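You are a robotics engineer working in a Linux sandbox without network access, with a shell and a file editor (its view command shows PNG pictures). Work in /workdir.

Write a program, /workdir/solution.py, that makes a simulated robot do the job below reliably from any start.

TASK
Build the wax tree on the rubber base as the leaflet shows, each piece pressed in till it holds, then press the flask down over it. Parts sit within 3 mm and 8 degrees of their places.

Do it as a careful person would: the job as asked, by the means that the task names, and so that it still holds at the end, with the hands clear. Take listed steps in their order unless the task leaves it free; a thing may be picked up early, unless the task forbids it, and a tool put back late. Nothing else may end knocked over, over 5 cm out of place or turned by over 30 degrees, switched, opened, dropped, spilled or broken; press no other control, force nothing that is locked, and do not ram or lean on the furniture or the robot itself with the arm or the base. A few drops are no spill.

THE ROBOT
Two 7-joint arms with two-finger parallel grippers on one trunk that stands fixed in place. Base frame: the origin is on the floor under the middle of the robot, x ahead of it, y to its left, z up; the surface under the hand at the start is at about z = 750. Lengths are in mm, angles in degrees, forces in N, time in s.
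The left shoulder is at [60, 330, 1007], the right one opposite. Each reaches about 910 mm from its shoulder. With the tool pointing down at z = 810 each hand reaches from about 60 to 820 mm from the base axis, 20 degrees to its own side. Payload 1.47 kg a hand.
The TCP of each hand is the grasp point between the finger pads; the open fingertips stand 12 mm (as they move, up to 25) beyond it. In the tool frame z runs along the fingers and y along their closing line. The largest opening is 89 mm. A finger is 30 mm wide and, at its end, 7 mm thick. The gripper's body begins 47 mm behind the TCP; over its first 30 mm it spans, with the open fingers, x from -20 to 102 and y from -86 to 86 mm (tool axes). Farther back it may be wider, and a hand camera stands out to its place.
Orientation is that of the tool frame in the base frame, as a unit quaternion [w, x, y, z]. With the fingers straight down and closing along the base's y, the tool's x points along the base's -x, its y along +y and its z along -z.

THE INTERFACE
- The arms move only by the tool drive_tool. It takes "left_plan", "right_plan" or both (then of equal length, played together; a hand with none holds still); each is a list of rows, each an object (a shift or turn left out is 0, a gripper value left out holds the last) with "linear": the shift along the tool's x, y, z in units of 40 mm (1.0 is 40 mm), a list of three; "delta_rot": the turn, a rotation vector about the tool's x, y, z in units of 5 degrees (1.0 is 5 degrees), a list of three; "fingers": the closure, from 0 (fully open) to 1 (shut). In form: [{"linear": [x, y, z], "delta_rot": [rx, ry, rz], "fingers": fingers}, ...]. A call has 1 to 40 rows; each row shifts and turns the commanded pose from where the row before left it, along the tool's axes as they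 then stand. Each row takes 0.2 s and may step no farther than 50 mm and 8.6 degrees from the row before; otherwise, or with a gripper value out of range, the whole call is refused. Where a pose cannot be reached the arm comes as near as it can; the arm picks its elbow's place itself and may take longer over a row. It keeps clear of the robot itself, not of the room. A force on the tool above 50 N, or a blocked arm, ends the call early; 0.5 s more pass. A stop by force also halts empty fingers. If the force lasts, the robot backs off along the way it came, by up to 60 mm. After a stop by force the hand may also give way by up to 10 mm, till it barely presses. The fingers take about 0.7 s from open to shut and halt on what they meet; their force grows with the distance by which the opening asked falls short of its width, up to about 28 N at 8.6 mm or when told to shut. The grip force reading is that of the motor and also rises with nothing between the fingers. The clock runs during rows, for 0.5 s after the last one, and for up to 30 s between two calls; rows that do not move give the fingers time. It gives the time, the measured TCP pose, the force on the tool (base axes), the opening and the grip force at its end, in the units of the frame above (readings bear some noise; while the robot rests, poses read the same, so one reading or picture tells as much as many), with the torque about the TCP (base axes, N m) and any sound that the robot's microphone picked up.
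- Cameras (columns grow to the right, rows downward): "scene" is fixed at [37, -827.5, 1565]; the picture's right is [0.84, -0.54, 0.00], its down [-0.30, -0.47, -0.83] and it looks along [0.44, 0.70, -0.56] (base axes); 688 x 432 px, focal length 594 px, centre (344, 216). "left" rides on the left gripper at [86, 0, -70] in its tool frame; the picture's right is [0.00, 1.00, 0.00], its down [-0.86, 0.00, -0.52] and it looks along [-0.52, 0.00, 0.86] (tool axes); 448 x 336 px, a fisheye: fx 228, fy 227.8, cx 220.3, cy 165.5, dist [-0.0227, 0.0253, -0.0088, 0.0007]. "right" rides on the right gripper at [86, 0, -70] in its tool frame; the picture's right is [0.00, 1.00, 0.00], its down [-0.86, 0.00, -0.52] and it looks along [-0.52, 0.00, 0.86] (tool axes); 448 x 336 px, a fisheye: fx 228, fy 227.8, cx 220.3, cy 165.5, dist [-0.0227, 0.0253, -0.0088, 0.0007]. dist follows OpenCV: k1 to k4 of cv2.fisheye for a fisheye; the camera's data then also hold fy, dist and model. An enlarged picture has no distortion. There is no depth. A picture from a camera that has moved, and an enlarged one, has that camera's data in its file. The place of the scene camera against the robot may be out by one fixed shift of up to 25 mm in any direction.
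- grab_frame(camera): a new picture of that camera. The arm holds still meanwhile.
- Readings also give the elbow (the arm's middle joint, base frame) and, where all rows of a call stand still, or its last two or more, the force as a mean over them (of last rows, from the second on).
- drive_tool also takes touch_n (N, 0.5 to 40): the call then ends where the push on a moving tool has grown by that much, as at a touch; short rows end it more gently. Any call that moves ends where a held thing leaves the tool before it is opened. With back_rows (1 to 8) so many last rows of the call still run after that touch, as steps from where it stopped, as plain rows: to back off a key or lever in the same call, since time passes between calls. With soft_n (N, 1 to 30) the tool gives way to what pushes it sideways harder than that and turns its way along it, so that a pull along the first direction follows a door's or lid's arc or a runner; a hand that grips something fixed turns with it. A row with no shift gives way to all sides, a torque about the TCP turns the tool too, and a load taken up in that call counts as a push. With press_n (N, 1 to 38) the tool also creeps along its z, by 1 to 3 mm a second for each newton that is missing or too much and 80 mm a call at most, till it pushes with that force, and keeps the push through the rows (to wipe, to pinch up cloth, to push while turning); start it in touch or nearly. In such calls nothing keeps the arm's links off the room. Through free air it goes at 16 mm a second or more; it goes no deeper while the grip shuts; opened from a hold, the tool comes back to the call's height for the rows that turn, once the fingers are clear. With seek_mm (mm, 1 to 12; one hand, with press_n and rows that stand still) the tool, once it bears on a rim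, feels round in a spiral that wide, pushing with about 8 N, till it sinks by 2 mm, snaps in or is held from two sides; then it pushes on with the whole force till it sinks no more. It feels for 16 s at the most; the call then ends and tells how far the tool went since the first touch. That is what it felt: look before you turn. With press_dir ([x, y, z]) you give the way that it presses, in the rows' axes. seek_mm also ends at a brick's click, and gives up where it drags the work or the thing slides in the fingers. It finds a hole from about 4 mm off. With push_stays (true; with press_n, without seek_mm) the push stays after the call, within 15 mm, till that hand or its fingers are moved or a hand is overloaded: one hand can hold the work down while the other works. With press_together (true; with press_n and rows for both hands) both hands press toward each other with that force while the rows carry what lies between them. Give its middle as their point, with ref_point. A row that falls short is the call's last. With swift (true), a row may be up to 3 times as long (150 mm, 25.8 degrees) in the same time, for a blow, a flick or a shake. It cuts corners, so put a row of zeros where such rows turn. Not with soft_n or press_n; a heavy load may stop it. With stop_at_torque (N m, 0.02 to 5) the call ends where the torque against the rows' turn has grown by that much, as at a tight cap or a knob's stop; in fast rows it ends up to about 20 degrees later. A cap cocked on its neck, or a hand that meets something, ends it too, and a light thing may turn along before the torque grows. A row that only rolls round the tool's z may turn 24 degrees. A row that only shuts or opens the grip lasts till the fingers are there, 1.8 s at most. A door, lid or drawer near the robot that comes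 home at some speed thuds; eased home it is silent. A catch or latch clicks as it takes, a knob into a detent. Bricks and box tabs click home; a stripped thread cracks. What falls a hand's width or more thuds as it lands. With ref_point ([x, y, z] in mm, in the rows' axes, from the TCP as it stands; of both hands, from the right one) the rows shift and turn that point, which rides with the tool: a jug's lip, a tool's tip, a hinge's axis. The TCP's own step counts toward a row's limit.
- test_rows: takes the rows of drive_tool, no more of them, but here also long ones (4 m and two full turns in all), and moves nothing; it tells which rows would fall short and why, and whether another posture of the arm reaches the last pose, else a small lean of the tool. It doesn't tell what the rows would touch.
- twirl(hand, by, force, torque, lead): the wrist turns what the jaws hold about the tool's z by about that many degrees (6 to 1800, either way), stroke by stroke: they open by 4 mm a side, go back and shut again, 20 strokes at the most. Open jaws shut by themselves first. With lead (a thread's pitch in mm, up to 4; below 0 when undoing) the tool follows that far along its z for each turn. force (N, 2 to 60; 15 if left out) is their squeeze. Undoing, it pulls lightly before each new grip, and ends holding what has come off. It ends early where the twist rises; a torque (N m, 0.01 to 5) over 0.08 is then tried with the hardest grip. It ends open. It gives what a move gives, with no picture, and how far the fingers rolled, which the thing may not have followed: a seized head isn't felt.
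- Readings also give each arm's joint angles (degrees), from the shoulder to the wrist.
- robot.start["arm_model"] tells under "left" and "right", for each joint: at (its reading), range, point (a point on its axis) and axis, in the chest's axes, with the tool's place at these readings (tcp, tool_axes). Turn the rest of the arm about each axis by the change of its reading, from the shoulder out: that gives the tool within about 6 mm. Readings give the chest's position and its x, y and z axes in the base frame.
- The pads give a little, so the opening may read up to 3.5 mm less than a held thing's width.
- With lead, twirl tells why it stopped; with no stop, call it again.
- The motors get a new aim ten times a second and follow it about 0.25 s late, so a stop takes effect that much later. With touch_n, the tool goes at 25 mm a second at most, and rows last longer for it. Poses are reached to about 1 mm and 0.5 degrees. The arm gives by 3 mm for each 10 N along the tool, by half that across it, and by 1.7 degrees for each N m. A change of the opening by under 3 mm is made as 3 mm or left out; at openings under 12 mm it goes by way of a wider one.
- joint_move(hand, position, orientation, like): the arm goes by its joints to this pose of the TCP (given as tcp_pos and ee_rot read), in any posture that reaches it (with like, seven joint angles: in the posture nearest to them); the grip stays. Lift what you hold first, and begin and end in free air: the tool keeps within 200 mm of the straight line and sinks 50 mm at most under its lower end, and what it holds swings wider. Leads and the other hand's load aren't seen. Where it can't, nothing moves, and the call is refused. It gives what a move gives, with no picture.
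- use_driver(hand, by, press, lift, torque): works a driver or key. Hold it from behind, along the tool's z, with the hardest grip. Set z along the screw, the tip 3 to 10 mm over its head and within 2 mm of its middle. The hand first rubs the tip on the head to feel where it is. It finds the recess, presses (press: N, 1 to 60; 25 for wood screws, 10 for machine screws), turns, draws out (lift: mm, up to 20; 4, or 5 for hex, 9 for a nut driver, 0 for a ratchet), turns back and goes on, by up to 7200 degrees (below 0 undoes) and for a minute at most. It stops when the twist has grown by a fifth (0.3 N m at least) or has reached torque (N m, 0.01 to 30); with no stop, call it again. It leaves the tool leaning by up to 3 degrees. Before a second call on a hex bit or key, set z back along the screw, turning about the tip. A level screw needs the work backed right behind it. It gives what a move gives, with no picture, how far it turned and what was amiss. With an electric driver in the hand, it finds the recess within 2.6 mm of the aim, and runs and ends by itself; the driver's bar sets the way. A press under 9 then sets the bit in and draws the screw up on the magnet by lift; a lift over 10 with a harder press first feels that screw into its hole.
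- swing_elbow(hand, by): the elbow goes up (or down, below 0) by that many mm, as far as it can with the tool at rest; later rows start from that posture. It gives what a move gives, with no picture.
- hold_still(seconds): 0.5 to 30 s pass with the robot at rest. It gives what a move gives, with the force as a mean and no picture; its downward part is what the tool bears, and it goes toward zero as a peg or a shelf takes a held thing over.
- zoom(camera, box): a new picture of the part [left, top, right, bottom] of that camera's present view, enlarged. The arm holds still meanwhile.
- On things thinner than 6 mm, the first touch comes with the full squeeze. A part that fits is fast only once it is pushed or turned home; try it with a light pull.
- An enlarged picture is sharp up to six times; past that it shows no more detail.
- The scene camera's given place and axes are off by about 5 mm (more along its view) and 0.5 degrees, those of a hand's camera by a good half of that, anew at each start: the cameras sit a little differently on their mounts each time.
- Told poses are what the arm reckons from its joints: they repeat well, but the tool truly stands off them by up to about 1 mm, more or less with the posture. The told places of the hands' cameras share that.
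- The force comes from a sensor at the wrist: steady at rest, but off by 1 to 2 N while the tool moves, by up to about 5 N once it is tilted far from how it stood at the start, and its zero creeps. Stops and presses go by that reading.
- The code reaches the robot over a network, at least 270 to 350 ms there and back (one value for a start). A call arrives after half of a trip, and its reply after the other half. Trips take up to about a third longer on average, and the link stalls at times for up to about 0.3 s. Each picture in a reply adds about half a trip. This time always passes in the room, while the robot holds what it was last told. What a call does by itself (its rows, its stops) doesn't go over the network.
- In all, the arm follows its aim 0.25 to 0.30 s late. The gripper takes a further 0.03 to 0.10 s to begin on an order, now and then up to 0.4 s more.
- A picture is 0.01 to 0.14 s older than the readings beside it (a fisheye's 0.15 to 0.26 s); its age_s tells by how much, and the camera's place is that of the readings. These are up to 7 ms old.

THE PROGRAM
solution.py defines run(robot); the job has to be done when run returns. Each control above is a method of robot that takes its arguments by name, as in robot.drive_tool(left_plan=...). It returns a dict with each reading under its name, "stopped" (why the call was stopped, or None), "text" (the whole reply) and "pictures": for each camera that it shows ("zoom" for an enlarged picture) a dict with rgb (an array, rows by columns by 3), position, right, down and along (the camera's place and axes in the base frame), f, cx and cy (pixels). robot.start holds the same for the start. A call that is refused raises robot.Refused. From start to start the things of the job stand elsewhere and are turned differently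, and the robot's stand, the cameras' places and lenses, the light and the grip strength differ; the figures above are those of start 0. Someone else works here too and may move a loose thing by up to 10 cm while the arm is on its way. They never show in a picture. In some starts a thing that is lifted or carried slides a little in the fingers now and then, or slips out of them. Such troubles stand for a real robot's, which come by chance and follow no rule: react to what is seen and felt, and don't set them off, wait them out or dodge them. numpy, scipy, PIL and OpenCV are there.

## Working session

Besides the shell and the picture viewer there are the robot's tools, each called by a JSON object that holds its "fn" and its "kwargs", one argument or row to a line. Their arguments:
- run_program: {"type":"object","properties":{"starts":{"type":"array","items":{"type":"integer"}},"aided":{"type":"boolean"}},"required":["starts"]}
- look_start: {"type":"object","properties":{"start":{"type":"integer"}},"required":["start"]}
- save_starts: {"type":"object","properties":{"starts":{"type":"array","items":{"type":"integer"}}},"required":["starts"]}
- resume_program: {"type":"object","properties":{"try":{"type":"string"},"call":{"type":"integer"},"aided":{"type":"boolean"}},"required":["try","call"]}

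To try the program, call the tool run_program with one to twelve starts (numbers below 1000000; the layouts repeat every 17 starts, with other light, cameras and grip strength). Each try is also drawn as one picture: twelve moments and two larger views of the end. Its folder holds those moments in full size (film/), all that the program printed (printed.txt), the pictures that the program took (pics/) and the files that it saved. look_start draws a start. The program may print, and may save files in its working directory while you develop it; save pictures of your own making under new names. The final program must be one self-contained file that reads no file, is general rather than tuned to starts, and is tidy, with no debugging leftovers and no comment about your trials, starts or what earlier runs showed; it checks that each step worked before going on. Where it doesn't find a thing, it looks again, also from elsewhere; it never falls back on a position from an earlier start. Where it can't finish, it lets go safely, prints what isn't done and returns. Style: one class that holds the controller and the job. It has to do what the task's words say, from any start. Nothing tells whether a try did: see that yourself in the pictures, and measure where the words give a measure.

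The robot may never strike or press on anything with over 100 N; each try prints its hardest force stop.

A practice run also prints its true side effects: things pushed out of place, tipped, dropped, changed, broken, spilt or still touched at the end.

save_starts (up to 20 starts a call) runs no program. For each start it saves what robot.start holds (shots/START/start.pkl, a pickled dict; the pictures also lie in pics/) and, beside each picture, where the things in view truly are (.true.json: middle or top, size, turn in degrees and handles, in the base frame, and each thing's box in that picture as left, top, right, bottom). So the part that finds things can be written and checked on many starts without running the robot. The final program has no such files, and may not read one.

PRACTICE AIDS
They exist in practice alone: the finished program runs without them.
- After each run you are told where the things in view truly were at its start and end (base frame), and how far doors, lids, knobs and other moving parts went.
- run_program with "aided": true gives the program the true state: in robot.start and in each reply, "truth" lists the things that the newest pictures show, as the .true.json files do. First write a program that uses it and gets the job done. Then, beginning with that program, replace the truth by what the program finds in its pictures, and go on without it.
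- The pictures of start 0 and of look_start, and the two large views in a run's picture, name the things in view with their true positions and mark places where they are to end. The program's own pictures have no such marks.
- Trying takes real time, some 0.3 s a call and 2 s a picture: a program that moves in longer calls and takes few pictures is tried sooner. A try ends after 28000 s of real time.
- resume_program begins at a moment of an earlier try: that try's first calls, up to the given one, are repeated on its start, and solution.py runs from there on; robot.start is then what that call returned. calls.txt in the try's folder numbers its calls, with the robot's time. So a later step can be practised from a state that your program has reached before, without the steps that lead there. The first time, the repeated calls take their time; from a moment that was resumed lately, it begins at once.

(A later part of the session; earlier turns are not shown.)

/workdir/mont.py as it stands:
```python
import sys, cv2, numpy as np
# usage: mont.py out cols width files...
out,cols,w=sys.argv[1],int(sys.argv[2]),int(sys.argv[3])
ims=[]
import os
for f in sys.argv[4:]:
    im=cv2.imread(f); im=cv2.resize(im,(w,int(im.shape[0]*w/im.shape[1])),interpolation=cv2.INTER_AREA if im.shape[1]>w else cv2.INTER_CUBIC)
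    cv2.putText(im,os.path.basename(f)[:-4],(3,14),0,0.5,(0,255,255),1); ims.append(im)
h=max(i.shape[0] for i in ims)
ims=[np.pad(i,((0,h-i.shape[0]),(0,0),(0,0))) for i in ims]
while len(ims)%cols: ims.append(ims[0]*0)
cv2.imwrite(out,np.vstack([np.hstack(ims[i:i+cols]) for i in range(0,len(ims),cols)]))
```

```bash
cd /workdir && cat src/c_vision2.py src/d_arm.py src/e1_control.py
```

```text
# ---------------------------------------------------------------- finding things

# How each kind of thing can lie: its tilt, and the height of what it rests on.
RESTING = {'base': [(0, 0)], 'stem': [(90, 0)], 'signet': [(85, 0)], 'dome': [(82, 0)], 'band': [(0, 5), (88, 0)],
           'red tier': [(0, 0), (0, BOARD_HEIGHT), (-110, 0)], 'yellow tier': [(0, 0), (0, BOARD_HEIGHT), (-114, 0)]}


def pixel_grid(view, spacing=1):
    rows, columns = np.mgrid[:view.size[0]:spacing, :view.size[1]:spacing]
    return np.dstack([columns, rows]) + (spacing - 1) / 2


def screen_off(view, screens):
    """Adds screens to a view, and notes which of its pixels are still free of them."""
    view.screens = view.screens + screens
    spots = at_height(view, pixel_grid(view, 4), TABLE + 10)
    hidden = screened(view, spots.reshape(-1, 3)).reshape(spots.shape[:2])
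    view.free = cv2.resize(np.uint8(hidden), view.size[::-1], interpolation=cv2.INTER_NEAREST) == 0


def middle(thing):
    return apply(thing.pose, thing.shape.middle)


def laid(kind, spot, yaw, tilt, support=0):
    """The pose of a thing that rests with its middle over a spot."""
    pose = turn(Z, yaw) @ turn(Y, tilt)
    shape = SHAPES[kind]
    return shift([*(spot - apply(pose, shape.middle))[:2], TABLE + support - apply(pose, shape.points)[:, 2].min()]) @ pose


def thing_at(kind, pose, doubt):
    return Record(kind=kind, shape=SHAPES[kind], score=0.0, **vars(body([(SHAPES[kind], np.eye(4))], pose, doubt)))


def patches(view, colour):
    """The patches of a colour that have the size of a part, as masks."""
    scale = project(view, at_height(view, np.array(view.size[::-1]) / 2, TABLE))[1] / view.f
    share = likeness(view, colour) * view.free
    coloured = share > (0.15 if colour == 'blue' else 0.4)
    count, labels = cv2.connectedComponents(cv2.dilate(np.uint8(coloured), np.ones((int(4 / scale) + 1,) * 2)))
    masks = (coloured & (labels == label) for label in range(1, count))
    least, most = (3000, 16000) if colour == 'black' else (25, 3000)
    return [mask for mask in masks if least < mask.sum() * scale ** 2 < most and share[mask].max() > 0.6]


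def recognise(view, colour, patch):
    """The thing of that colour whose silhouette best explains a patch of the picture, with its score."""
    def centre(mask):
        moments = cv2.moments(np.uint8(mask), True)
        return np.array([moments['m10'], moments['m01']]) / max(moments['m00'], 1)

    def overlap(mask):
        return np.count_nonzero(mask & patch) / np.count_nonzero((mask & view.free) | patch)

    seen, things = centre(patch), []
    for kind, tilt, support in ((kind, *way) for kind in RESTING if SHAPES[kind].colour == colour for way in RESTING[kind]):
        shape, guesses = SHAPES[kind], []
        height = apply(laid(kind, np.zeros(3), 0, tilt, support), shape.middle)[2]
        spot = at_height(view, seen, height)
        for yaw in np.arange(0, 360 if tilt else shape.period, 15):
            pose = laid(kind, spot, yaw, tilt, support)
            mask, slide = paint(view, [(shape, pose)])[0] > 0, 0
            for _ in range(3):
                step = np.int32(np.round(seen - centre(mask & view.free)))
                mask, slide = np.roll(mask, step, axis=(1, 0)), slide + step
            guesses.append((overlap(mask), shift(at_height(view, seen + slide, height) - spot) @ pose))
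        lean = 0.1 if kind == 'base' else 15 if 'tier' in kind else 4
        for share, pose in sorted(guesses, key=lambda guess: -guess[0])[:3]:
            thing = thing_at(kind, pose, (5, 5, lean / 3, lean, lean, 15))
            if share > 0.2:
                fit([thing], [view], (5, 4, 3, 2, 1.2))
                thing.score = overlap(paint(view, [(shape, thing.pose)])[0] > 0) * (0.5 + 0.5 * thing.match)
            things.append(thing)
    return max(things, key=lambda thing: thing.score)


def edge_field(view):
    """For each pixel how much darker it is than its surroundings, and its edge's strength along a doubled angle."""
    tone = np.dstack([np.log(view.light + 20), 4 * view.hue])
    across, down = (cv2.Sobel(tone, cv2.CV_32F, *order, scale=1 / 8) for order in ((1, 0), (0, 1)))
    strength = (across ** 2 + down ** 2).sum(axis=2) + 0.02 ** 2
    dark = np.clip(cv2.GaussianBlur(tone[..., 0], (0, 0), view.f / 40) - tone[..., 0], -0.1, 0.3) / 0.2
    field = np.dstack([dark, (across ** 2 - down ** 2).sum(axis=2) / strength, 2 * (across * down).sum(axis=2) / strength])
    return np.float32(field * view.free[..., None])


def flask_scores(view, field, poses):
    """How well each pose of the flask fits: by the edges along its rims and sides, and by its rows of holes."""
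    eye = np.einsum('nij,ni->nj', poses[:, :3, :3], view.pose[:3, 3] - poses[:, :3, 3])
    bearing = np.arctan2(eye[:, 1], eye[:, 0])[:, None]
    spread = np.arccos(FLASK_RADIUS / np.maximum(np.hypot(eye[:, 0], eye[:, 1]), FLASK_RADIUS))[:, None]

    def pixels(angle, height):
        local = np.stack(np.broadcast_arrays(FLASK_RADIUS * np.cos(angle), FLASK_RADIUS * np.sin(angle), height), axis=-1)
        return project(view, local @ poses[:, :3, :3].transpose(0, 2, 1) + poses[:, None, :3, 3])[0]

    def values(places):
        return sample(field, places) * in_picture(view, places)[..., None]

    def edge(line):
        way = np.diff(line, axis=1) @ np.array([1, 1j])
        return -np.mean(values((line[:, 1:] + line[:, :-1]) / 2)[..., 1:] @ np.array([1, -1j]) * np.exp(2j * np.angle(way)), axis=1).real

    near = bearing + spread * np.linspace(-0.95, 0.95, 30)
    far = bearing + np.pi + (np.pi - spread) * np.linspace(-0.95, 0.95, 40)
    facing = sum(edge(pixels(bearing + side * spread, np.linspace(0, FLASK_LENGTH, 25))) for side in (1, -1))
    inside = 0
    for end, band, opens in ((0, FLASK_BAND, eye[:, 2] < 0), (FLASK_LENGTH, FLASK_LENGTH - FLASK_BAND, eye[:, 2] > FLASK_LENGTH)):
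        facing += edge(pixels(near, end)) + 0.5 * edge(pixels(near, band))
        inside += opens * edge(pixels(far, end))
    round_about = bearing + 0.7 * spread * np.linspace(-1, 1, 30)
    dark = sum(values(pixels(round_about, FLASK_LENGTH / 2 + row * FLASK_HOLE_PITCH))[..., 0] for row in range(-2, 3))
    holes = np.abs(np.mean((dark - dark.mean(axis=1, keepdims=True)) * np.exp(1j * FLASK_HOLES * round_about), axis=1))
    return (np.minimum(spread[:, 0], 1) * facing + inside) / 5, holes / 2


def fit_flask(view, field, pose, doubt):
    """Narrows a cloud of poses, spread by doubt about the flask's middle, down to the one that fits best."""
    random, mean, spread = np.random.default_rng(0), np.zeros(6), np.diag(np.square(doubt) + 1e-9)
    centre = apply(pose, SHAPES['flask'].middle)
    scale = project(view, centre)[1] / view.f
    for _ in range(9):
        changes = random.multivariate_normal(mean, spread, 300)
        poses = np.tile(pose, (len(changes), 1, 1))
        poses[:, :3, :3] = Rotation.from_rotvec(changes[:, 3:], degrees=True).as_matrix() @ pose[:3, :3]
        poses[:, :3, 3] = centre + changes[:, :3] - poses[:, :3, :3] @ SHAPES['flask'].middle
        blurred = cv2.GaussianBlur(field, (0, 0), np.clip(0.15 * np.sqrt(np.trace(spread)) / scale, 0.7, 6))
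        edges, holes = flask_scores(view, blurred, poses)
        best = np.argsort(-edges - holes)[:25]
        spread, mean = np.cov(changes[best].T) + 0.1 * spread, changes[best].mean(axis=0)
    flask = thing_at('flask', poses[best[0]], doubt)
    flask.match, flask.score = edges[best[0]], np.sqrt(max(edges[best[0]] * holes[best[0]], 0))
    return flask


def find_flask(view):
    """The flask, lying or standing, where grey specks lie thickest in the picture."""
    field = edge_field(view)
    scale = (view.pose[2, 3] - TABLE - 70) / view.f
    smooth = cv2.GaussianBlur(field[..., 0], (0, 0), 2.5 / scale)
    bends = [cv2.Sobel(smooth, cv2.CV_32F, *order) for order in ((2, 0), (0, 2), (1, 1))]
    specks = np.maximum(-(bends[0] + bends[1]) - np.hypot(bends[0] - bends[1], 2 * bends[2]), 0)
    specks = cv2.GaussianBlur(specks * cv2.erode(likeness(view, 'grey'), np.ones((5, 5))), (0, 0), 25 / scale)
    spot = at_height(view, np.unravel_index(specks.argmax(), specks.shape)[::-1], TABLE + 70)
    spot += 25 * unit(spot - view.pose[:3, 3])
    flasks = [fit_flask(view, field, laid('flask', spot, yaw, 90), (10, 10, 0, 0, 0, 10)) for yaw in range(0, 180, 30)]
    flasks.append(fit_flask(view, field, laid('flask', spot, 0, 0), (20, 20, 0, 0, 0, 0)))
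    best = max(flasks, key=lambda flask: flask.score)
    flasks = [fit_flask(view, field, best.pose @ shift(row * FLASK_HOLE_PITCH * Z), best.doubt / 3)
              for row in ((-1, 0, 1) if best.pose[2, 2] < 0.5 else (0,))]
    return max(flasks, key=lambda flask: flask.score)


def brightness_steps(views, spots, way):
    """How much brighter the table plane looks just beyond each spot than just before it."""
    total, count = 0, 0
    for view in views:
        before, beyond = (project(view, spots + reach * way)[0] for reach in (-4, 5))
        shown = np.prod([in_picture(view, pixels) * sample(np.float32(view.free), pixels) for pixels in (before, beyond)], axis=0)
        total += shown * np.clip(np.log((sample(view.light, beyond) + 5) / (sample(view.light, before) + 5)), -0.3, 0.3)
        count += shown
    return total / np.maximum(count, 1)


def find_leaflet(views):
    """The pose of the middle of the leaflet's lower edge, x pointing into it; None where it doesn't show."""
    best, found = 0.08, None
    depths, sides = np.arange(520, 1000, 3.0), np.arange(-500, 800, 5.0)
    for yaw in range(-30, 31, 2):
        spots = apply(turn(Z, yaw), np.dstack(np.broadcast_arrays(depths[:, None], sides, TABLE)))
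        steps = cv2.blur(np.float32(brightness_steps(views, spots, turn(Z, yaw)[:3, 0])), (int(LEAFLET_WIDTH / 5), 1),
                         borderType=cv2.BORDER_CONSTANT)
        if steps.max() > best:
            best, found = steps.max(), shift(spots.reshape(-1, 3)[steps.argmax()]) @ turn(Z, yaw)
    return found


def find_wall(views):
    """The y of the table's left edge, where the wall stands, or of as much of the table as shows."""
    sides = np.arange(440, 640, 2.0)
    spots = np.dstack(np.broadcast_arrays(np.arange(500, 880, 5.0), sides[:, None], TABLE))
    steps = np.percentile(brightness_steps(views, spots, Y), 25, axis=1)
    return sides[steps.argmax()] - 4 if steps.max() > 0.08 else sides[-1]


# ---------------------------------------------------------------- gripper and arm

FULL_OPENING = 88.8
FINGER_HALF_WIDTH = 16.0
FINGER_CORNER = 4.0
CAMERA = frame(np.c_[Y, unit([-0.8558, 0, -0.5174]), unit([-0.5174, 0, 0.8558])], (86.2, 0, -70))


def fingertip(opening):
    """How far the fingertips stand beyond the TCP; they swing on 55 mm links."""
    return np.sqrt(55 ** 2 - (opening / 2 - 8.93) ** 2) - 30.04


def finger_shape(opening):
    """The two fingers' ends as a hand camera sees them."""
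    tip, pieces = fingertip(opening), []
    for half, corner, short, inner, outer in ((15, 4, 0.7, 0.25, 1), (17.2, 4, 1.2, 1, 6.4), (9.4, 9.4, 7.2, 6.4, 13.4)):
        rim = [(half - corner + corner * np.cos(a), tip - short - corner + corner * np.sin(a))
               for a in np.linspace(0, np.pi / 2, 5)] + [(half, tip - 36)]
        slab = np.array([(side * x, opening / 2 + y, z) for side in (1, -1) for x, z in rim for y in (inner, outer)])
        pieces += [slab, slab * [1, -1, 1]]
    return solid('black', pieces, skin=np.zeros((0, 3)))


def gripper_boxes(opening):
    """Boxes (low, high) round the +y half of the hand, the finger first; the bulky ones have room to spare."""
    tip, gap = fingertip(opening), opening / 2
    return np.array([
        [(-13, gap, tip - 48), (13, gap + 6.5, tip)],
        [(-16, gap, tip - 48), (16, gap + 6.5, tip - 2)],
        [(-6, gap, tip - 48), (6, gap + 13, tip - 6.5)],
        [(-9.5, gap, tip - 48), (9.5, gap + 13, tip - 10)],
        [(-20, gap, -55), (20, gap + 24, tip - 34)],
        [(-14, 0, -85), (14, gap + 52, -18)],
        [(-28, 0, -100), (30, 56, -42)],
        [(-66, 0, -135), (0, 26, -66)],
        [(-46, 0, -160), (46, 54, -80)],
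        [(62, 0, -112), (116, 26, -52)],
        [(0, 0, -160), (95, 14, -90)],
        [(-58, 0, -305), (58, 58, -145)]], float)


def hand_screens(tool, opening, margin):
    """The fingers, their links and the gripper's body, as boxes that hide what lies behind them."""
    boxes = gripper_boxes(opening)[:7]
    boxes[5, 0, 1], boxes[6, 1] = opening / 2, (20, 90, -47)
    return [(tool, np.minimum(*box * side) - margin, np.maximum(*box * side) + margin)
            for box in boxes for side in ([1, 1, 1], [1, -1, 1])]


def clearance(tools, opening, points, most=15.0):
    """For each tool pose the least distance from the hand to the points; below zero where they meet."""
    boxes = gripper_boxes(opening)
    middles, halves = np.float32(boxes.mean(axis=1)), np.float32(boxes[:, 1] - boxes[:, 0]) / 2
    points = np.float32(points)
    least = np.full(len(tools), most)
    for index, tool in enumerate(np.float32(tools)):
        local = (points - tool[:3, 3]) @ tool[:3, :3]
        local[:, 1] = np.abs(local[:, 1])
        near = (local[:, 2] < 25 + most) & (local[:, 1] < opening / 2 + 60 + most) & (np.abs(local[:, 0] - 25) < 91 + most)
        if near.any():
            beyond = np.abs(local[near, None] - middles) - halves
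            distance = np.linalg.norm(np.maximum(beyond, 0), axis=2) + np.minimum(beyond.max(axis=2), 0)
            least[index] = min(most, distance.min())
    return least


def hand_corners(tools, opening, first=0):
    """The corners of the hand's boxes, from the given box on, for each tool pose."""
    corners = np.vstack([box_corners((low[0], -high[1], low[2]), high) for low, high in gripper_boxes(opening)[first:]])
    return corners @ tools[:, :3, :3].transpose(0, 2, 1) + tools[:, None, :3, 3]


def finger_bottom(tool, opening):
    """The height of the lowest point of the fingers, whose corners are rounded."""
    up = tool[2, :3]
    return (tool[2, 3] - (FINGER_HALF_WIDTH - FINGER_CORNER) * abs(up[0]) - (opening / 2 + 6) * abs(up[1])
            + (fingertip(opening) - FINGER_CORNER) * up[2] - FINGER_CORNER * np.hypot(up[0], up[2]))


def grip_pose(spot, closing, pointing, opening, depth, across=0.0):
    """The tool pose that has the spot between the pads: so deep behind the tips, so far off their middle."""
    pointing = unit(pointing - closing * (pointing @ closing))
    side = np.cross(closing, pointing)
    return frame(np.c_[side, closing, pointing], spot - across * side - (fingertip(opening) - depth) * pointing)


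def gaze_pose(eye, azimuth, elevation):
    """The tool pose that puts the hand's camera at a place, upright and looking down by the elevation."""
    return shift(eye) @ turn(Z, azimuth) @ turn(Y, elevation) @ frame(np.c_[-Y, -Z, X]) @ inverse(CAMERA)


def read_arm(start, side):
    model = start['arm_model'][side]
    chest = frame(np.array(start['chest axes']).T, start['chest position'])
    axes = np.array(model['axis']) @ chest[:3, :3].T
    limits = np.array(model['range'])
    limits[1], limits[3] = (-100, 100), (28, 172)
    return Record(zero=np.array(model['at']), limits=limits, points=apply(chest, model['point']),
                  axes=axes / np.linalg.norm(axes, axis=1)[:, None],
                  tool=chest @ frame(Rotation.from_matrix(np.array(model['tool_axes']).T).as_matrix(), model['tcp']))


def arm_chain(arm, joints):
    """For rows of joint angles: a point on each joint's axis, the axes, and the tool's pose."""
    count = len(joints)
    rotation, origin = np.tile(np.eye(3), (count, 1, 1)), np.zeros((count, 3))
    points, axes = np.zeros((2, count, 7, 3))
    for k, angle in enumerate(np.radians(joints - arm.zero).T):
        points[:, k], axes[:, k] = rotation @ arm.points[k] + origin, rotation @ arm.axes[k]
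        cross = np.cross(np.eye(3), arm.axes[k])
        rotation = rotation @ (np.eye(3) + np.sin(angle)[:, None, None] * cross
                               + (1 - np.cos(angle))[:, None, None] * (cross @ cross))
        origin = points[:, k] - rotation @ arm.points[k]
    tools = np.tile(np.eye(4), (count, 1, 1))
    tools[:, :3, :3], tools[:, :3, 3] = rotation @ arm.tool[:3, :3], rotation @ arm.tool[:3, 3] + origin
    return points, axes, tools


def solve_arm(arm, tools, seeds, rounds=30):
    """Joint angles near the seeds for each tool pose, and whether they reach it.  The last joint may overrun."""
    joints = np.array(seeds, float)
    freedom = np.array([1, 1, 0.3, 1, 1, 1])
    for _ in range(rounds):
        points, axes, now = arm_chain(arm, joints)
        miss = np.c_[tools[:, :3, 3] - now[:, :3, 3], 250 * (tools[:, :3, 2] - now[:, :3, 2])]
        slope = np.concatenate([np.cross(axes, now[:, None, :3, 3] - points),
                                250 * np.cross(axes, now[:, None, :3, 2])], axis=2)[:, :6] * freedom[:, None]
        step = np.linalg.solve(slope @ slope.transpose(0, 2, 1) + 100 * np.eye(6), slope @ miss[..., None])[..., 0]
        step = np.degrees(step) * freedom
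        joints[:, :6] += step * np.minimum(1, 20 / (np.abs(step).max(axis=1, keepdims=True) + 1e-9))
        joints[:, :6] = np.clip(joints[:, :6], *arm.limits[:6].T)
    _, axes, now = arm_chain(arm, joints)
    have, want = now[:, :3, 0], tools[:, :3, 0]
    joints[:, 6] += np.degrees(np.arctan2(np.sum(np.cross(have, want) * axes[:, 6], axis=1), np.sum(have * want, axis=1)))
    return joints, np.linalg.norm(miss, axis=1) < 2


def ease(arm, joints, wall):
    """How comfortable postures are: about the degrees left to the nearest limit, less for a low or far-out elbow."""
    points = arm_chain(arm, joints)[0]
    margin = np.minimum(joints - arm.limits[:, 0], arm.limits[:, 1] - joints).min(axis=1)
    elbow, wrist = points[:, 3], points[:, 5]
    room = np.min([elbow[:, 2] - 1050, wrist[:, 2] - TABLE - 95, wall - 135 - elbow[:, 1], wall - 95 - wrist[:, 1],
                   np.linalg.norm((wrist - points[:, 0])[:, :2], axis=1) - 150], axis=0)
    return np.minimum(np.minimum(margin, room / 2), 25) - 0.02 * (np.abs(joints[:, 2]) + np.abs(joints[:, 4]))


def postures(arm, tools, wall):
    """The most comfortable elbow-up posture for each tool pose, and its ease (far below zero if out of reach)."""
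    toward = tools[:, :3, 3] - 200 * tools[:, :3, 2] - arm.points[0]
    bearing = np.sign(arm.axes[0, 2]) * np.degrees(np.arctan2(toward[:, 1], toward[:, 0]))
    starts = np.array([(-0.6 * swivel, 10, swivel, 110, roll, 40, 0) for swivel in (-45, 0, 45) for roll in (-70, 0, 70)])
    seeds = starts + bearing[:, None, None] * np.eye(7)[0]
    joints, reached = solve_arm(arm, np.repeat(tools, len(starts), axis=0), seeds.reshape(-1, 7))
    joints[:, 6] = wrapped(joints[:, 6])
    comfort = np.where(reached, ease(arm, joints, wall), -1000).reshape(len(tools), -1)
    return joints.reshape(len(tools), -1, 7)[np.arange(len(tools)), comfort.argmax(axis=1)], comfort.max(axis=1)


# ---------------------------------------------------------------- the controller and the job

CRUISE_HEIGHT = TABLE + 205


class WaxTreeBuilder:
    """Drives both arms, keeps track of what lies on the table, and does the job."""

    def __init__(self, robot):
        self.robot = robot
        self.hands = [Record(name=name, side=side, arm=read_arm(robot.start, name), mount=np.eye(4),
                             balance=np.ones(3), load=None, parked=False) for name, side in (('left', 1), ('right', -1))]
        self.wall = 510.0
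        self.front = 620.0
        self.read(robot.start)

    # ------------------------------------------------------------ moving

    def read(self, reply):
        for hand in self.hands:
            if f'{hand.name}_tcp_pos' in reply:
                rotation = Rotation.from_quat(np.roll(reply[f'{hand.name}_ee_rot'], -1)).as_matrix()
                hand.pose = frame(rotation, reply[f'{hand.name}_tcp_pos'])
                hand.joints = np.array(reply[f'{hand.name}_joint angles'])
                hand.opening = reply[f'{hand.name}_opening']
                hand.force = np.array(reply[f'{hand.name}_contact_force'])
        return reply

    def drive(self, hand, rows, **options):
        return self.read(self.robot.drive_tool(**{f'{hand.name}_plan': rows}, **options))

    def glide(self, hand, *targets, step=35.0, **options):
        """Moves the tool along straight lines; tells whether it went all the way."""
        rows, pose = [], hand.pose
        for target in targets:
            change = difference(pose, target)
            count = int(max(np.linalg.norm(change[:3]) / step, np.linalg.norm(change[3:]) / 7)) + 1
            for _ in range(count):
                along, about = (change / count).reshape(2, 3) @ pose[:3, :3]
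                rows.append({'linear': (along / 40).tolist(), 'delta_rot': (about / 5).tolist()})
                pose = nudged(pose, change / count)
        rows.append({'linear': [0, 0, 0]})
        return not any(self.drive(hand, rows[first:first + 40], **options)['stopped'] for first in range(0, len(rows), 40))

    def set_opening(self, hand, opening):
        self.drive(hand, [{'fingers': float(np.clip(1 - opening / FULL_OPENING, 0, 1))}])

    def gate(self, hand, pose):
        """A pose in free air over the given one, drawn in from the leaflet, the wall and the end of the reach."""
        points = hand_corners(pose[None], hand.opening)[0]
        if hand.load:
            points = np.vstack([points, apply(pose @ hand.load.grip, hand.load.shape.points)])
        shoulder = hand.arm.points[0]
        outward = (pose[:3, 3] - 250 * pose[:3, 2] - shoulder) * [1, 1, 0]
        spot = pose[:3, 3] - unit(outward) * max(np.linalg.norm(outward) - 560, 0)
        spot[2] += max(CRUISE_HEIGHT - points[:, 2].min(), 0)
        return frame(pose[:3, :3], np.minimum(spot, [self.front, self.wall - 140, np.inf]))

    def travel(self, hand, target, joints=None):
        """Goes up, across and down to a pose in the open, and arrives in that posture."""
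        if joints is None:
            joints = postures(hand.arm, target[None], self.wall)[0][0]
        leave, enter = self.gate(hand, hand.pose), self.gate(hand, target)
        like = solve_arm(hand.arm, enter[None], [joints])[0][0]
        if np.abs(difference(hand.pose, leave)).max() > 5:
            self.glide(hand, between(hand.pose, leave), leave)
        self.read(self.robot.joint_move(hand=hand.name, position=enter[:3, 3].tolist(), like=like.tolist(),
                                        orientation=np.roll(Rotation.from_matrix(enter[:3, :3]).as_quat(), 1).tolist()))
        hand.parked = False
        return self.glide(hand, between(target, enter), target)

    def park(self, hand):
        if not hand.parked:
            self.travel(hand, frame(np.diag([-1, 1, -1]), (330, hand.side * 370, CRUISE_HEIGHT + 60)) @ turn(Z, 180))
            hand.parked = True

    # ------------------------------------------------------------ looking

    def look(self, hand, spot, size):
        """An enlarged picture, so many mm wide, round a spot."""
        lens = self.robot.start['pictures'][hand.name]
        local = apply(inverse(hand.pose @ CAMERA), spot)
        outward = np.radians(angle_between(local, Z)) * local[:2] / (np.linalg.norm(local[:2]) + 1e-9)
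        half = np.clip(lens['f'] * np.arctan(size / 2 / np.linalg.norm(local)), 28, 160)
        middle = np.clip([lens['cx'], lens['cy']] + lens['f'] * outward, half, lens['rgb'].shape[1::-1] - half)
        box = np.int32(np.r_[middle - half, middle + half]).tolist()
        picture = self.robot.zoom(camera=hand.name, box=box)['pictures']['zoom']
        axes = Rotation.from_matrix(np.c_[picture['right'], picture['down'], picture['along']]).as_matrix()
        told = frame(axes, picture['position'])
        view = make_view(picture, told @ hand.mount, hand.balance)
        view.tool = told @ inverse(CAMERA)
        return view
```

```bash
cd /workdir && cat dbg.py t_leaf.py dev/t1.py dev/survey0.py t_zoom.py t_f.py t_mount.py lay.py; python3 lay.py | head -150
```

```text
import pickle, numpy as np, cv2
np.set_printoptions(precision=2,suppress=True,linewidth=170)
def load(*names):
    g={}
    exec(''.join(open(f'/workdir/src/{n}.py').read() for n in names),g); return g
def overlay(G,view,placed,k=1):
    im=cv2.resize(view.rgb[:,:,::-1].copy(),None,fx=k,fy=k,interpolation=cv2.INTER_CUBIC)
    for o in G['outlines'](view,placed):
        if len(o[0]):
            for u,v in G['project'](view,o[0])[0]: cv2.circle(im,(int((u+.5)*k),int((v+.5)*k)),0 if k<2 else 1,(255,255,0),-1)
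    return im
def grid(ims,cols,out,w=None):
    if w: ims=[cv2.resize(i,(w,w*i.shape[0]//i.shape[1]),interpolation=cv2.INTER_AREA) for i in ims]
    ims=list(ims)
    while len(ims)%cols: ims.append(ims[0]*0)
    cv2.imwrite(out,np.vstack([np.hstack(ims[i:i+cols]) for i in range(0,len(ims),cols)]))
def survey(n):
    return pickle.load(open(f'/workdir/runs/{9 if n<9 else 10:03d}_start{n}/log.pkl','rb'))
def toview(G,l,bal=(1,1,1)):
    v=G['make_view'](l['pic'],l['pose'],bal); v.tool=l['tool']; return v
import glob,json
def loadall():
    g={}
    exec(''.join(open(f).read() for f in sorted(glob.glob('/workdir/src/*.py'))),g); return g
def truths(n):
    T=[]
    for l in survey(n):
        for t in l['truth']:
            if not any(t['name']==u['name'] and t['centre']==u['centre'] for u in T): T.append(t)
    return T
from dbg import *
import time
G=loadall(); globals().update(G)
def views_of(n):
    L=survey(n); bal={}; mount={}
    for l in L:
        if l['name']=='survey' and l['pose'][0,3]>600 and l['hand'] not in bal:
            v=toview(G,l); screen_off(v,hand_screens(v.tool,88.8,3))
            P=at_height(v,pixel_grid(v),750); m=(P[...,0]>490)&(P[...,0]<670)&v.free
            h=np.median(v.hue[m],axis=0); bal[l['hand']]=1/3/np.array([h[0],1-h.sum(),h[1]])
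    for l in L:
        if l['name']=='fingers':
            v=toview(G,l,bal[l['hand']]); v.doubt=3; p0=v.pose
            b=body([(finger_shape(l['opening']),np.eye(4))],v.tool,0); fit([b],[v],(4,3,2,1.2,.7,.5))
            mount[l['hand']]=inverse(p0)@v.pose; l['m']=(b.match,mount[l['hand']][:3,3])
    out=[]
    for l in L:
        v=toview(G,l,bal[l['hand']]); v.pose=v.pose@mount[l['hand']]; screen_off(v,hand_screens(v.tool,l['opening'],1.5)); v.l=l; out.append(v)
    return out
if __name__=='__main__':
  res={}
  for n in range(17):
    V=views_of(n); W=[v for v in V if v.l['name']=='survey']
    t=time.time(); p=find_leaflet(W); w=find_wall(W); res[n]=p
    print(n,[(round(v.l['m'][0],2),v.l['m'][1]) for v in V if 'm' in v.l],p[:2,3],round(heading(p[:3,0])),w,round(time.time()-t,1))
  pickle.dump(res,open('leaf.pkl','wb'))
np.set_printoptions(precision=1,suppress=True,linewidth=170)
def run(robot):
    b=WaxTreeBuilder(robot); L,R=b.hands
    d0=b.drive
    def drive(h,rows,**k):
        r=d0(h,rows,**k); print(r['stopped'],r['left_elbow'],r['left_joint angles'],r['left_tcp_pos'],r['left_contact_force']); 
        if r['stopped']: print(r['text'][:600])
        return r
    b.drive=drive
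    b.park(R)
    for k,(x,y,e) in enumerate([(450,90,105),(620,90,87),(620,360,87),(450,360,105)]):
        T=gaze_pose((x,y,1080),0,e)
        if k==0: b.travel(L,T)
        else: b.glide(L,T)
    print(arm_chain(L.arm,L.joints[None])[0])
import pickle
np.set_printoptions(precision=1,suppress=True,linewidth=170)
def run(robot):
    b=WaxTreeBuilder(robot); L,R=b.hands; log=[]; truth=[]; done=[]
    z0=robot.zoom
    def zoom(**k):
        r=z0(**k); truth[:]=r.get('truth') or []; return r
    robot.zoom=zoom
    def shot(h,name,spot,size):
        v=b.look(h,spot,size)
        log.append(dict(name=name,hand=h.name,pic=dict(rgb=v.rgb,f=v.f,cx=v.centre[0]+.5,cy=v.centre[1]+.5),pose=v.pose,tool=v.tool,opening=h.opening,tcp=h.pose,truth=list(truth)))
        return v
    for h,spots in ((R,[(450,-180,105),(620,-180,87)]),(L,[(450,90,105),(620,90,87),(620,360,87),(450,360,105)])):
        for k,(x,y,e) in enumerate(spots):
            T=gaze_pose((x,y,1080),0,e)
            if k==0: b.travel(h,T)
            else: b.glide(h,T)
            if k==1:
                b.set_opening(h,20)
                shot(h,'fingers',apply(h.pose,[0,0,12]),70)
                b.set_opening(h,88.8)
            v=shot(h,'survey',apply(T@CAMERA,[0,0,300]),600)
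            for t in list(truth):
                c=np.array(t['centre']); p=project(v,c)[0]
                if [t['name'],t['centre']] in done or not(40<p[0]<408 and 20<p[1]<290): continue
                if t['name']=='wax band' and sum(d[0]=='wax band' for d in done)>=2: continue
                if 'wax' in t['name'] or 'flask' in t['name'] or 'base' in t['name']:
                    done.append([t['name'],t['centre']]); shot(h,t['name'],c,max(t['size'])*1.5+20)
        if h is R: b.park(h)
    pickle.dump(log,open('log.pkl','wb'))
from t_leaf import *
from multiprocessing import Pool
cv2.setNumThreads(1)
def one(n):
    out=[]
    for v in views_of(n):
        nm=v.l['name']
        if nm in('survey','fingers'): continue
        ts=[t for t in v.l['truth'] if t['name']==nm]
        if not ts: continue
        t=min(ts,key=lambda t:np.linalg.norm(project(v,np.array(t['centre']))[0]-224))
        t0=time.time()
        if 'flask' in nm: r=[find_flask(v)]
        else:
            c=[s.colour for k,s in SHAPES.items() if k.split()[0] in nm][0]
            r=[recognise(v,c,p) for p in patches(v,c)]
        if not r: print(n,nm,'none'); continue
        th=min(r,key=lambda th:np.linalg.norm(middle(th)-t['centre'])); P=th.pose
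        tilt=angle_between(P[:3,2],Z)
        yaw=wrapped(heading(P[:3,2])-t['yaw']) if tilt>45 else wrapped(heading(P[:3,0])-t['yaw'],72 if 'tier' in nm else 180)
        out.append((n,th.kind,nm,th.score,th.match,middle(th)-t['centre'],tilt-t['tilt'],yaw,time.time()-t0,len(r)))
    return out
if __name__=='__main__':
    with Pool(2) as P: R=sum(P.map(one,range(17)),[])
    for k in SHAPES:
        r=[x for x in R if x[1]==k]
        print(k,len(r),'score',np.percentile([x[3] for x in r],[0,10,50]),'err',np.mean([x[5] for x in r],0),np.std([x[5] for x in r],0),'t %.1f'%np.mean([x[8] for x in r]))
        if k!='base': print('   yaw',np.int32(np.round(sorted(x[7] for x in r))).tolist())
        for x in r:
            if x[3]<.55 or np.linalg.norm(x[5])>6 or abs(x[6])>5 or k.split()[0] not in x[2]: print('   ',x[0],x[2],'%.2f %.2f'%x[3:5],x[5],'%.0f %.0f'%x[6:8],x[9])
from t_leaf import *
true={(0,'left'):1.5,(0,'right'):2.7,(1,'left'):-3,(1,'right'):-.2,(2,'left'):3.8,(2,'right'):2.1,(3,'left'):-1.1,(3,'right'):5.1,(4,'left'):1.4,(4,'right'):5.9,(5,'left'):.4,(5,'right'):.9,(6,'left'):6.5,(6,'right'):6.3,(7,'left'):2.7,(7,'right'):4.7,(8,'left'):1.5,(8,'right'):2.8,(9,'left'):2.1,(9,'right'):2.9,(10,'left'):-4.3,(10,'right'):.7,(11,'left'):3.8,(11,'right'):-1.2,(12,'left'):-1.9,(12,'right'):-2.7,(13,'left'):.6,(13,'right'):3,(14,'left'):2.9,(14,'right'):5,(15,'left'):1.4,(15,'right'):.1,(16,'left'):2.9,(16,'right'):-2.3}
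F=[(n,v) for n in range(17) for v in views_of(n) if v.l['name']=='fingers']
def shape(opening,L,ex=0):
    tip, pieces = fingertip(opening), []
    for half, corner, short, inner, outer in ((14.9, 3.9, 1.63, 0, 0.7), (17, 3.9, 2.16, 0.7, 6), (9.2, 9.2, 8.07, 6, 12.9)):
        rim = [(half - corner + corner * np.cos(a), tip - short - corner + corner * np.sin(a)) for a in np.linspace(0, np.pi / 2, 5)] + [(half, tip - L)]
        slab = np.array([(side * x, opening / 2 + y+ex, z) for side in (1, -1) for x, z in rim for y in (inner, outer)])
        pieces += [slab, slab * [1, -1, 1]]
    return solid('black', pieces, skin=np.zeros((0, 3)))
for L,ex in ((45,0),):
    E=[];M=[]
    for n,v in F:
        v.screens=[]; v.pose=v.l['pose']; v.doubt=3
        b=body([(finger_shape(v.l['opening']),np.eye(4))],v.tool,0); fit([b],[v],(4,3,2,1.2,.7,.5))
        d=(inverse(v.l['pose'])@v.pose)[:3,3]; E.append([d[0],d[1],d[2]-true[n,v.l['hand']],v.l['opening']]); M.append(b.match)
    E=np.array(E); print(L,ex,E.mean(0),E.std(0),np.min(M),np.mean(M))
print(E[:,2:].T)
from t_leaf import *
R=pickle.load(open('rec.pkl','rb')); D=[]
for n in range(17):
    V=views_of(n); m={v.l['hand']:v.l['m'] for v in V if 'm' in v.l}
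    for h in ('left','right'):
        r=[x for x in R if x['n']==n and x['hand']==h and x['score']>.5 and x['kind'] in('band','base','dome','stem') and np.linalg.norm(x['err'])<12]
        if len(r)<6: continue
        A=[];B=[]
        for x in r:
            c=x['view'][:3,3]; Rv=x['view'][:3,:3]; t=np.array(x['t']['centre'])+[0,0,.1]; a=(x['mid']-c)@Rv; b=(t-c)@Rv
            e=(a[:2]/a[2]-b[:2]/b[2])*b[2]; u=b[:2]/b[2]
            A+= [[1,0,u[0],-b[1]],[0,1,u[1],b[0]]]; B+=list(e)
        A=np.array(A);B=np.array(B); w=np.ones(len(B))
        for i in range(5):
            s=np.linalg.lstsq(A*w[:,None],B*w,rcond=None)[0]; w=1/np.sqrt(1+((B-A@s)/.7)**2)
        print(n,h,len(r),'finger',m[h][1],'resid',s[:3],'roll %.2f'%np.degrees(s[3]),'true dz %.1f'%(m[h][1][2]+s[2]),'rms %.2f'%np.median(abs(B-A@s))); D.append([*s[:3],m[h][1][2]+s[2]])
print(np.mean(D,0),np.std(D,0))
import json,glob,numpy as np
for s in range(17):
    th={}
    T=[]
    for c in ('scene','left','right'):
        for t in json.load(open(f'shots/{s}/pics/000_{c}.true.json'))['things']:
            if not any(t['name']==u['name'] and t['centre']==u['centre'] for u in T): T.append(t)
    print('S',s,' '.join('%s(%d,%d,%d|%d,%d)'%(t['name'].replace('wax ','').replace('rubber sprue ','').replace('perforated ','').replace(' tier',''),*t['centre'],t['yaw'],t['tilt']) for t in T))
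S 0 base(449,167,762|-129,0) stem(558,143,756|-123,90) red(628,396,792|-129,0) band(435,24,772|-90,0) band(475,-24,772|-90,0) band(515,24,772|-90,0) band(555,-24,772|-90,0) band(595,24,772|-90,0) yellow(668,202,773|-43,0) signet(691,112,753|-30,85) signet(378,341,753|105,85) signet(695,44,753|95,85) signet(397,-51,753|-148,85) signet(577,215,753|152,85) dome(511,-55,754|-112,82) flask(614,-151,794|53,90)
S 1 base(613,169,762|-175,0) stem(457,144,756|16,90) red(544,441,785|-12,15) band(485,24,772|-90,0) band(525,-24,772|-90,0) band(565,24,772|-90,0) band(605,-24,772|-90,0) band(645,24,772|-90,0) yellow(691,422,773|-85,0) signet(542,-68,753|125,85) signet(420,0,753|148,85) signet(622,81,753|-172,85) signet(501,-143,753|-3,85) signet(595,-178,753|14,85) dome(510,147,754|-5,82) flask(674,-183,794|-179,90)
S 2 base(749,256,762|171,0) stem(608,224,756|-63,90) red(565,505,778|-116,0) band(535,124,772|-90,0) band(575,76,772|-90,0) band(615,124,772|-90,0) band(655,76,772|-90,0) band(695,124,772|-90,0) yellow(621,400,787|151,0) signet(613,-10,753|-133,85) signet(538,268,753|53,85) signet(486,72,753|125,85) signet(493,-12,753|-159,85) signet(563,200,753|164,85) dome(552,-29,754|12,82) flask(819,-90,794|-133,90)
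S 3 base(655,166,762|-7,0) stem(627,263,756|-87,90) red(456,454,778|-132,0) band(435,74,772|-90,0) band(475,26,772|-90,0) band(515,74,772|-90,0) band(555,26,772|-90,0) band(595,74,772|-90,0) yellow(475,275,773|-91,0) signet(380,-58,753|74,85) signet(699,-199,753|83,85) signet(384,187,753|-139,85) signet(515,-27,753|111,85) signet(672,0,753|-35,85) dome(694,316,754|32,82) flask(633,-89,794|146,90)
S 4 base(628,33,762|-95,0) stem(429,141,756|-71,90) red(416,213,778|101,0) band(488,-70,772|-95,0) band(523,-122,772|-95,0) band(568,-78,772|-95,0) band(603,-129,772|-95,0) band(647,-85,772|-95,0) yellow(659,360,778|12,14) signet(432,62,753|-54,85) signet(517,113,753|95,85) signet(537,11,753|-30,85) signet(461,-268,753|-35,85) signet(736,98,753|84,85) dome(473,-196,754|137,82) flask(650,-259,794|-138,90)
S 5 base(688,179,762|-13,0) stem(570,157,756|-30,90) red(750,386,784|158,16) band(485,24,772|-90,0) band(525,-24,772|-90,0) band(565,24,772|-90,0) band(605,-24,772|-90,0) band(645,24,772|-90,0) yellow(477,169,773|70,0) signet(691,-189,753|60,85) signet(445,-105,753|2,85) signet(563,228,753|152,85) signet(715,67,753|-72,85) signet(563,100,753|72,85) dome(480,82,754|12,82) flask(560,-142,794|-167,90)
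S 6 base(587,128,762|-172,0) stem(546,-152,756|-39,90) red(613,344,792|167,0) band(535,-26,772|-90,0) band(575,-74,772|-90,0) band(615,-26,772|-90,0) band(655,-74,772|-90,0) band(695,-26,772|-90,0) yellow(485,265,773|-92,0) signet(558,-297,753|48,85) signet(483,157,753|177,85) signet(756,111,753|62,85) signet(705,46,753|33,85) signet(583,35,753|118,85) dome(702,125,754|-1,82) flask(714,-164,794|-98,90)
S 7 base(598,198,762|-80,0) stem(384,485,756|-33,90) red(632,434,792|84,0) band(400,66,772|-93,0) band(438,16,772|-93,0) band(480,62,772|-93,0) band(518,12,772|-93,0) band(560,58,772|-93,0) yellow(413,203,773|-119,0) signet(633,-41,753|70,85) signet(510,-72,753|6,85) signet(552,-68,753|-131,85) signet(332,14,753|174,85) signet(518,301,753|-110,85) dome(588,-132,754|99,82) flask(393,-102,794|-69,90)
S 8 base(671,95,762|27,0) stem(434,183,756|104,90) red(515,348,785|-79,18) band(485,-26,772|-90,0) band(525,-74,772|-90,0) band(565,-26,772|-90,0) band(605,-74,772|-90,0) band(645,-26,772|-90,0) yellow(620,289,787|9,0) signet(782,-214,753|-142,85) signet(465,60,753|-43,85) signet(769,-105,753|-101,85) signet(567,161,753|167,85) signet(647,-303,753|13,85) dome(479,121,754|154,82) flask(534,-254,794|-97,90)
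S 9 base(594,126,762|-174,0) stem(562,439,756|41,90) red(484,392,778|-76,0) band(435,24,772|-90,0) band(475,-24,772|-90,0) band(515,24,772|-90,0) band(555,-24,772|-90,0) band(595,24,772|-90,0) yellow(369,254,773|136,0) signet(431,112,753|8,85) signet(498,209,753|-9,85) signet(708,164,753|55,85) signet(411,177,753|18,85) signet(712,-22,753|155,85) dome(500,-224,754|80,82) flask(489,-117,794|-112,90)
S 10 base(717,85,762|-90,0) stem(679,208,756|143,90) red(537,385,784|-81,15) band(584,-31,772|-83,0) band(630,-74,772|-83,0) band(664,-22,772|-83,0) band(709,-65,772|-83,0) band(743,-12,772|-83,0) yellow(746,351,782|-121,23) signet(767,198,753|47,85) signet(742,-129,753|97,85) signet(805,-293,753|98,85) signet(596,188,753|-139,85) signet(510,-161,753|73,85) dome(831,75,754|177,82) flask(637,-248,794|-125,90)
S 11 base(564,230,762|-82,0) stem(313,459,756|10,90) red(324,192,778|-166,0) band(385,74,772|-90,0) band(425,26,772|-90,0) band(465,74,772|-90,0) band(505,26,772|-90,0) band(545,74,772|-90,0) yellow(406,146,773|-7,0) signet(308,58,753|-153,85) signet(529,-36,753|12,85) signet(367,-97,753|2,85) signet(451,231,753|-169,85) signet(446,-101,753|161,85) dome(603,118,754|156,82) flask(626,-149,794|-81,90)
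S 12 base(623,89,762|-28,0) stem(492,370,756|-167,90) red(582,210,786|-160,20) band(435,-26,772|-90,0) band(475,-74,772|-90,0) band(515,-26,772|-90,0) band(555,-74,772|-90,0) band(595,-26,772|-90,0) yellow(383,338,773|-109,0) signet(465,106,753|44,85) signet(381,172,753|12,85) signet(492,51,753|96,85) signet(471,-147,753|-94,85) signet(390,60,753|-93,85) dome(395,120,754|176,82) flask(659,-226,794|-128,90)
S 13 base(655,221,762|94,0) stem(684,131,756|131,90) red(624,387,792|-10,0) band(535,74,772|-90,0) band(575,26,772|-90,0) band(615,74,772|-90,0) band(655,26,772|-90,0) band(695,74,772|-90,0) yellow(739,353,780|55,16) signet(556,175,753|124,85) signet(702,-142,753|1,85) signet(702,-47,753|170,85) signet(748,201,753|84,85) signet(469,117,753|120,85) dome(501,233,754|6,82) flask(545,-95,794|33,90)
S 14 base(648,147,762|-90,0) stem(734,234,756|75,90) red(631,419,785|-75,20) band(480,53,772|-91,0) band(519,4,772|-91,0) band(560,51,772|-91,0) band(599,3,772|-91,0) band(640,50,772|-91,0) yellow(479,178,773|131,0) signet(407,14,753|65,85) signet(399,137,753|81,84) signet(708,-105,753|169,85) signet(646,-76,753|57,85) dome(683,286,754|-65,82) flask(503,-168,794|141,90) tier board(524,323,760|-71,0)
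S 15 base(377,83,762|-158,0) stem(662,105,756|82,90) red(504,150,778|-93,0) band(353,-25,772|-90,0) band(393,-73,772|-90,0) band(433,-25,772|-90,0) band(473,-73,772|-90,0) band(513,-25,772|-90,0) yellow(310,267,773|-31,0) signet(376,-188,753|30,85) signet(514,64,753|-56,85) signet(461,-178,753|86,85) signet(640,-19,753|-141,85) signet(603,178,753|108,85) dome(642,245,754|89,82) flask(605,-233,794|24,90)
S 16 base(602,124,762|-171,0) stem(417,192,756|114,90) red(555,377,784|114,15) band(485,-26,772|-90,0) band(525,-74,772|-90,0) band(565,-26,772|-90,0) band(605,-74,772|-90,0) band(645,-26,772|-90,0) yellow(594,230,781|-168,20) signet(450,-141,753|166,85) signet(423,101,753|4,85) signet(420,0,753|-20,85) signet(494,81,753|-21,85) signet(478,204,753|92,85) dome(573,-137,754|-165,82) flask(694,-229,794|30,90)
```

View /workdir/start0/pics/000_scene.png

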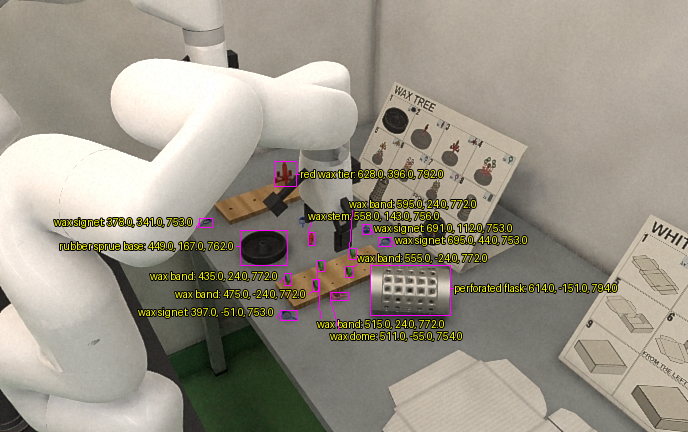

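```bash
cd /workdir && ls -la v | head -80; ls runs; ls runs/00[1-7]*/pics | head -60
```

```text
total 10904
drwxr-xr-x 2 agent agent    4096 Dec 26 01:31 .
drwxr-xr-x 9 agent agent    4096 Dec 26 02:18 ..
-rw-r--r-- 1 agent agent 1500727 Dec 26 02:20 a.png
-rw-r--r-- 1 agent agent 2049536 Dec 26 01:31 b.png
-rw-r--r-- 1 agent agent 2601483 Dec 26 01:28 sc0.png
-rw-r--r-- 1 agent agent 2313067 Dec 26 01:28 sc12.png
-rw-r--r-- 1 agent agent 2679117 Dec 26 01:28 sc6.png
002_start1
003_start3
004_start3
005_start3
006_start3
007_start3
008_start0
009_start0
009_start1
009_start2
009_start3
009_start4
009_start5
009_start6
009_start7
009_start8
010_start10
010_start11
010_start12
010_start13
010_start14
010_start15
010_start16
010_start9
011_start4
runs/002_start1/pics:
000_left.json
000_left.png
000_right.json
000_right.png
000_scene.json
000_scene.png

runs/003_start3/pics:
000_left.json
000_left.png
000_right.json
000_right.png
000_scene.json
000_scene.png
001_zoom.json
001_zoom.png
002_zoom.json
002_zoom.png
003_zoom.json
003_zoom.png
004_zoom.json
004_zoom.png
005_zoom.json
005_zoom.png
006_zoom.json
006_zoom.png
007_zoom.json
007_zoom.png
008_zoom.json
008_zoom.png

runs/004_start3/pics:
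000_left.json
000_left.png
000_right.json
000_right.png
000_scene.json
000_scene.png
002_zoom.json
002_zoom.png
003_left.json
003_left.png
006_zoom.json
006_zoom.png
008_zoom.json
008_zoom.png
011_zoom.json
011_zoom.png
013_zoom.json
013_zoom.png
016_zoom.json
016_zoom.png
018_zoom.json
018_zoom.png
021_zoom.json
021_zoom.png
023_zoom.json
023_zoom.png
026_zoom.json
```

```bash
cd /workdir && python3 mont.py v/a.png 3 448 runs/003_start3/pics/00[1-8]_zoom.png
```

```text
(no output)
```

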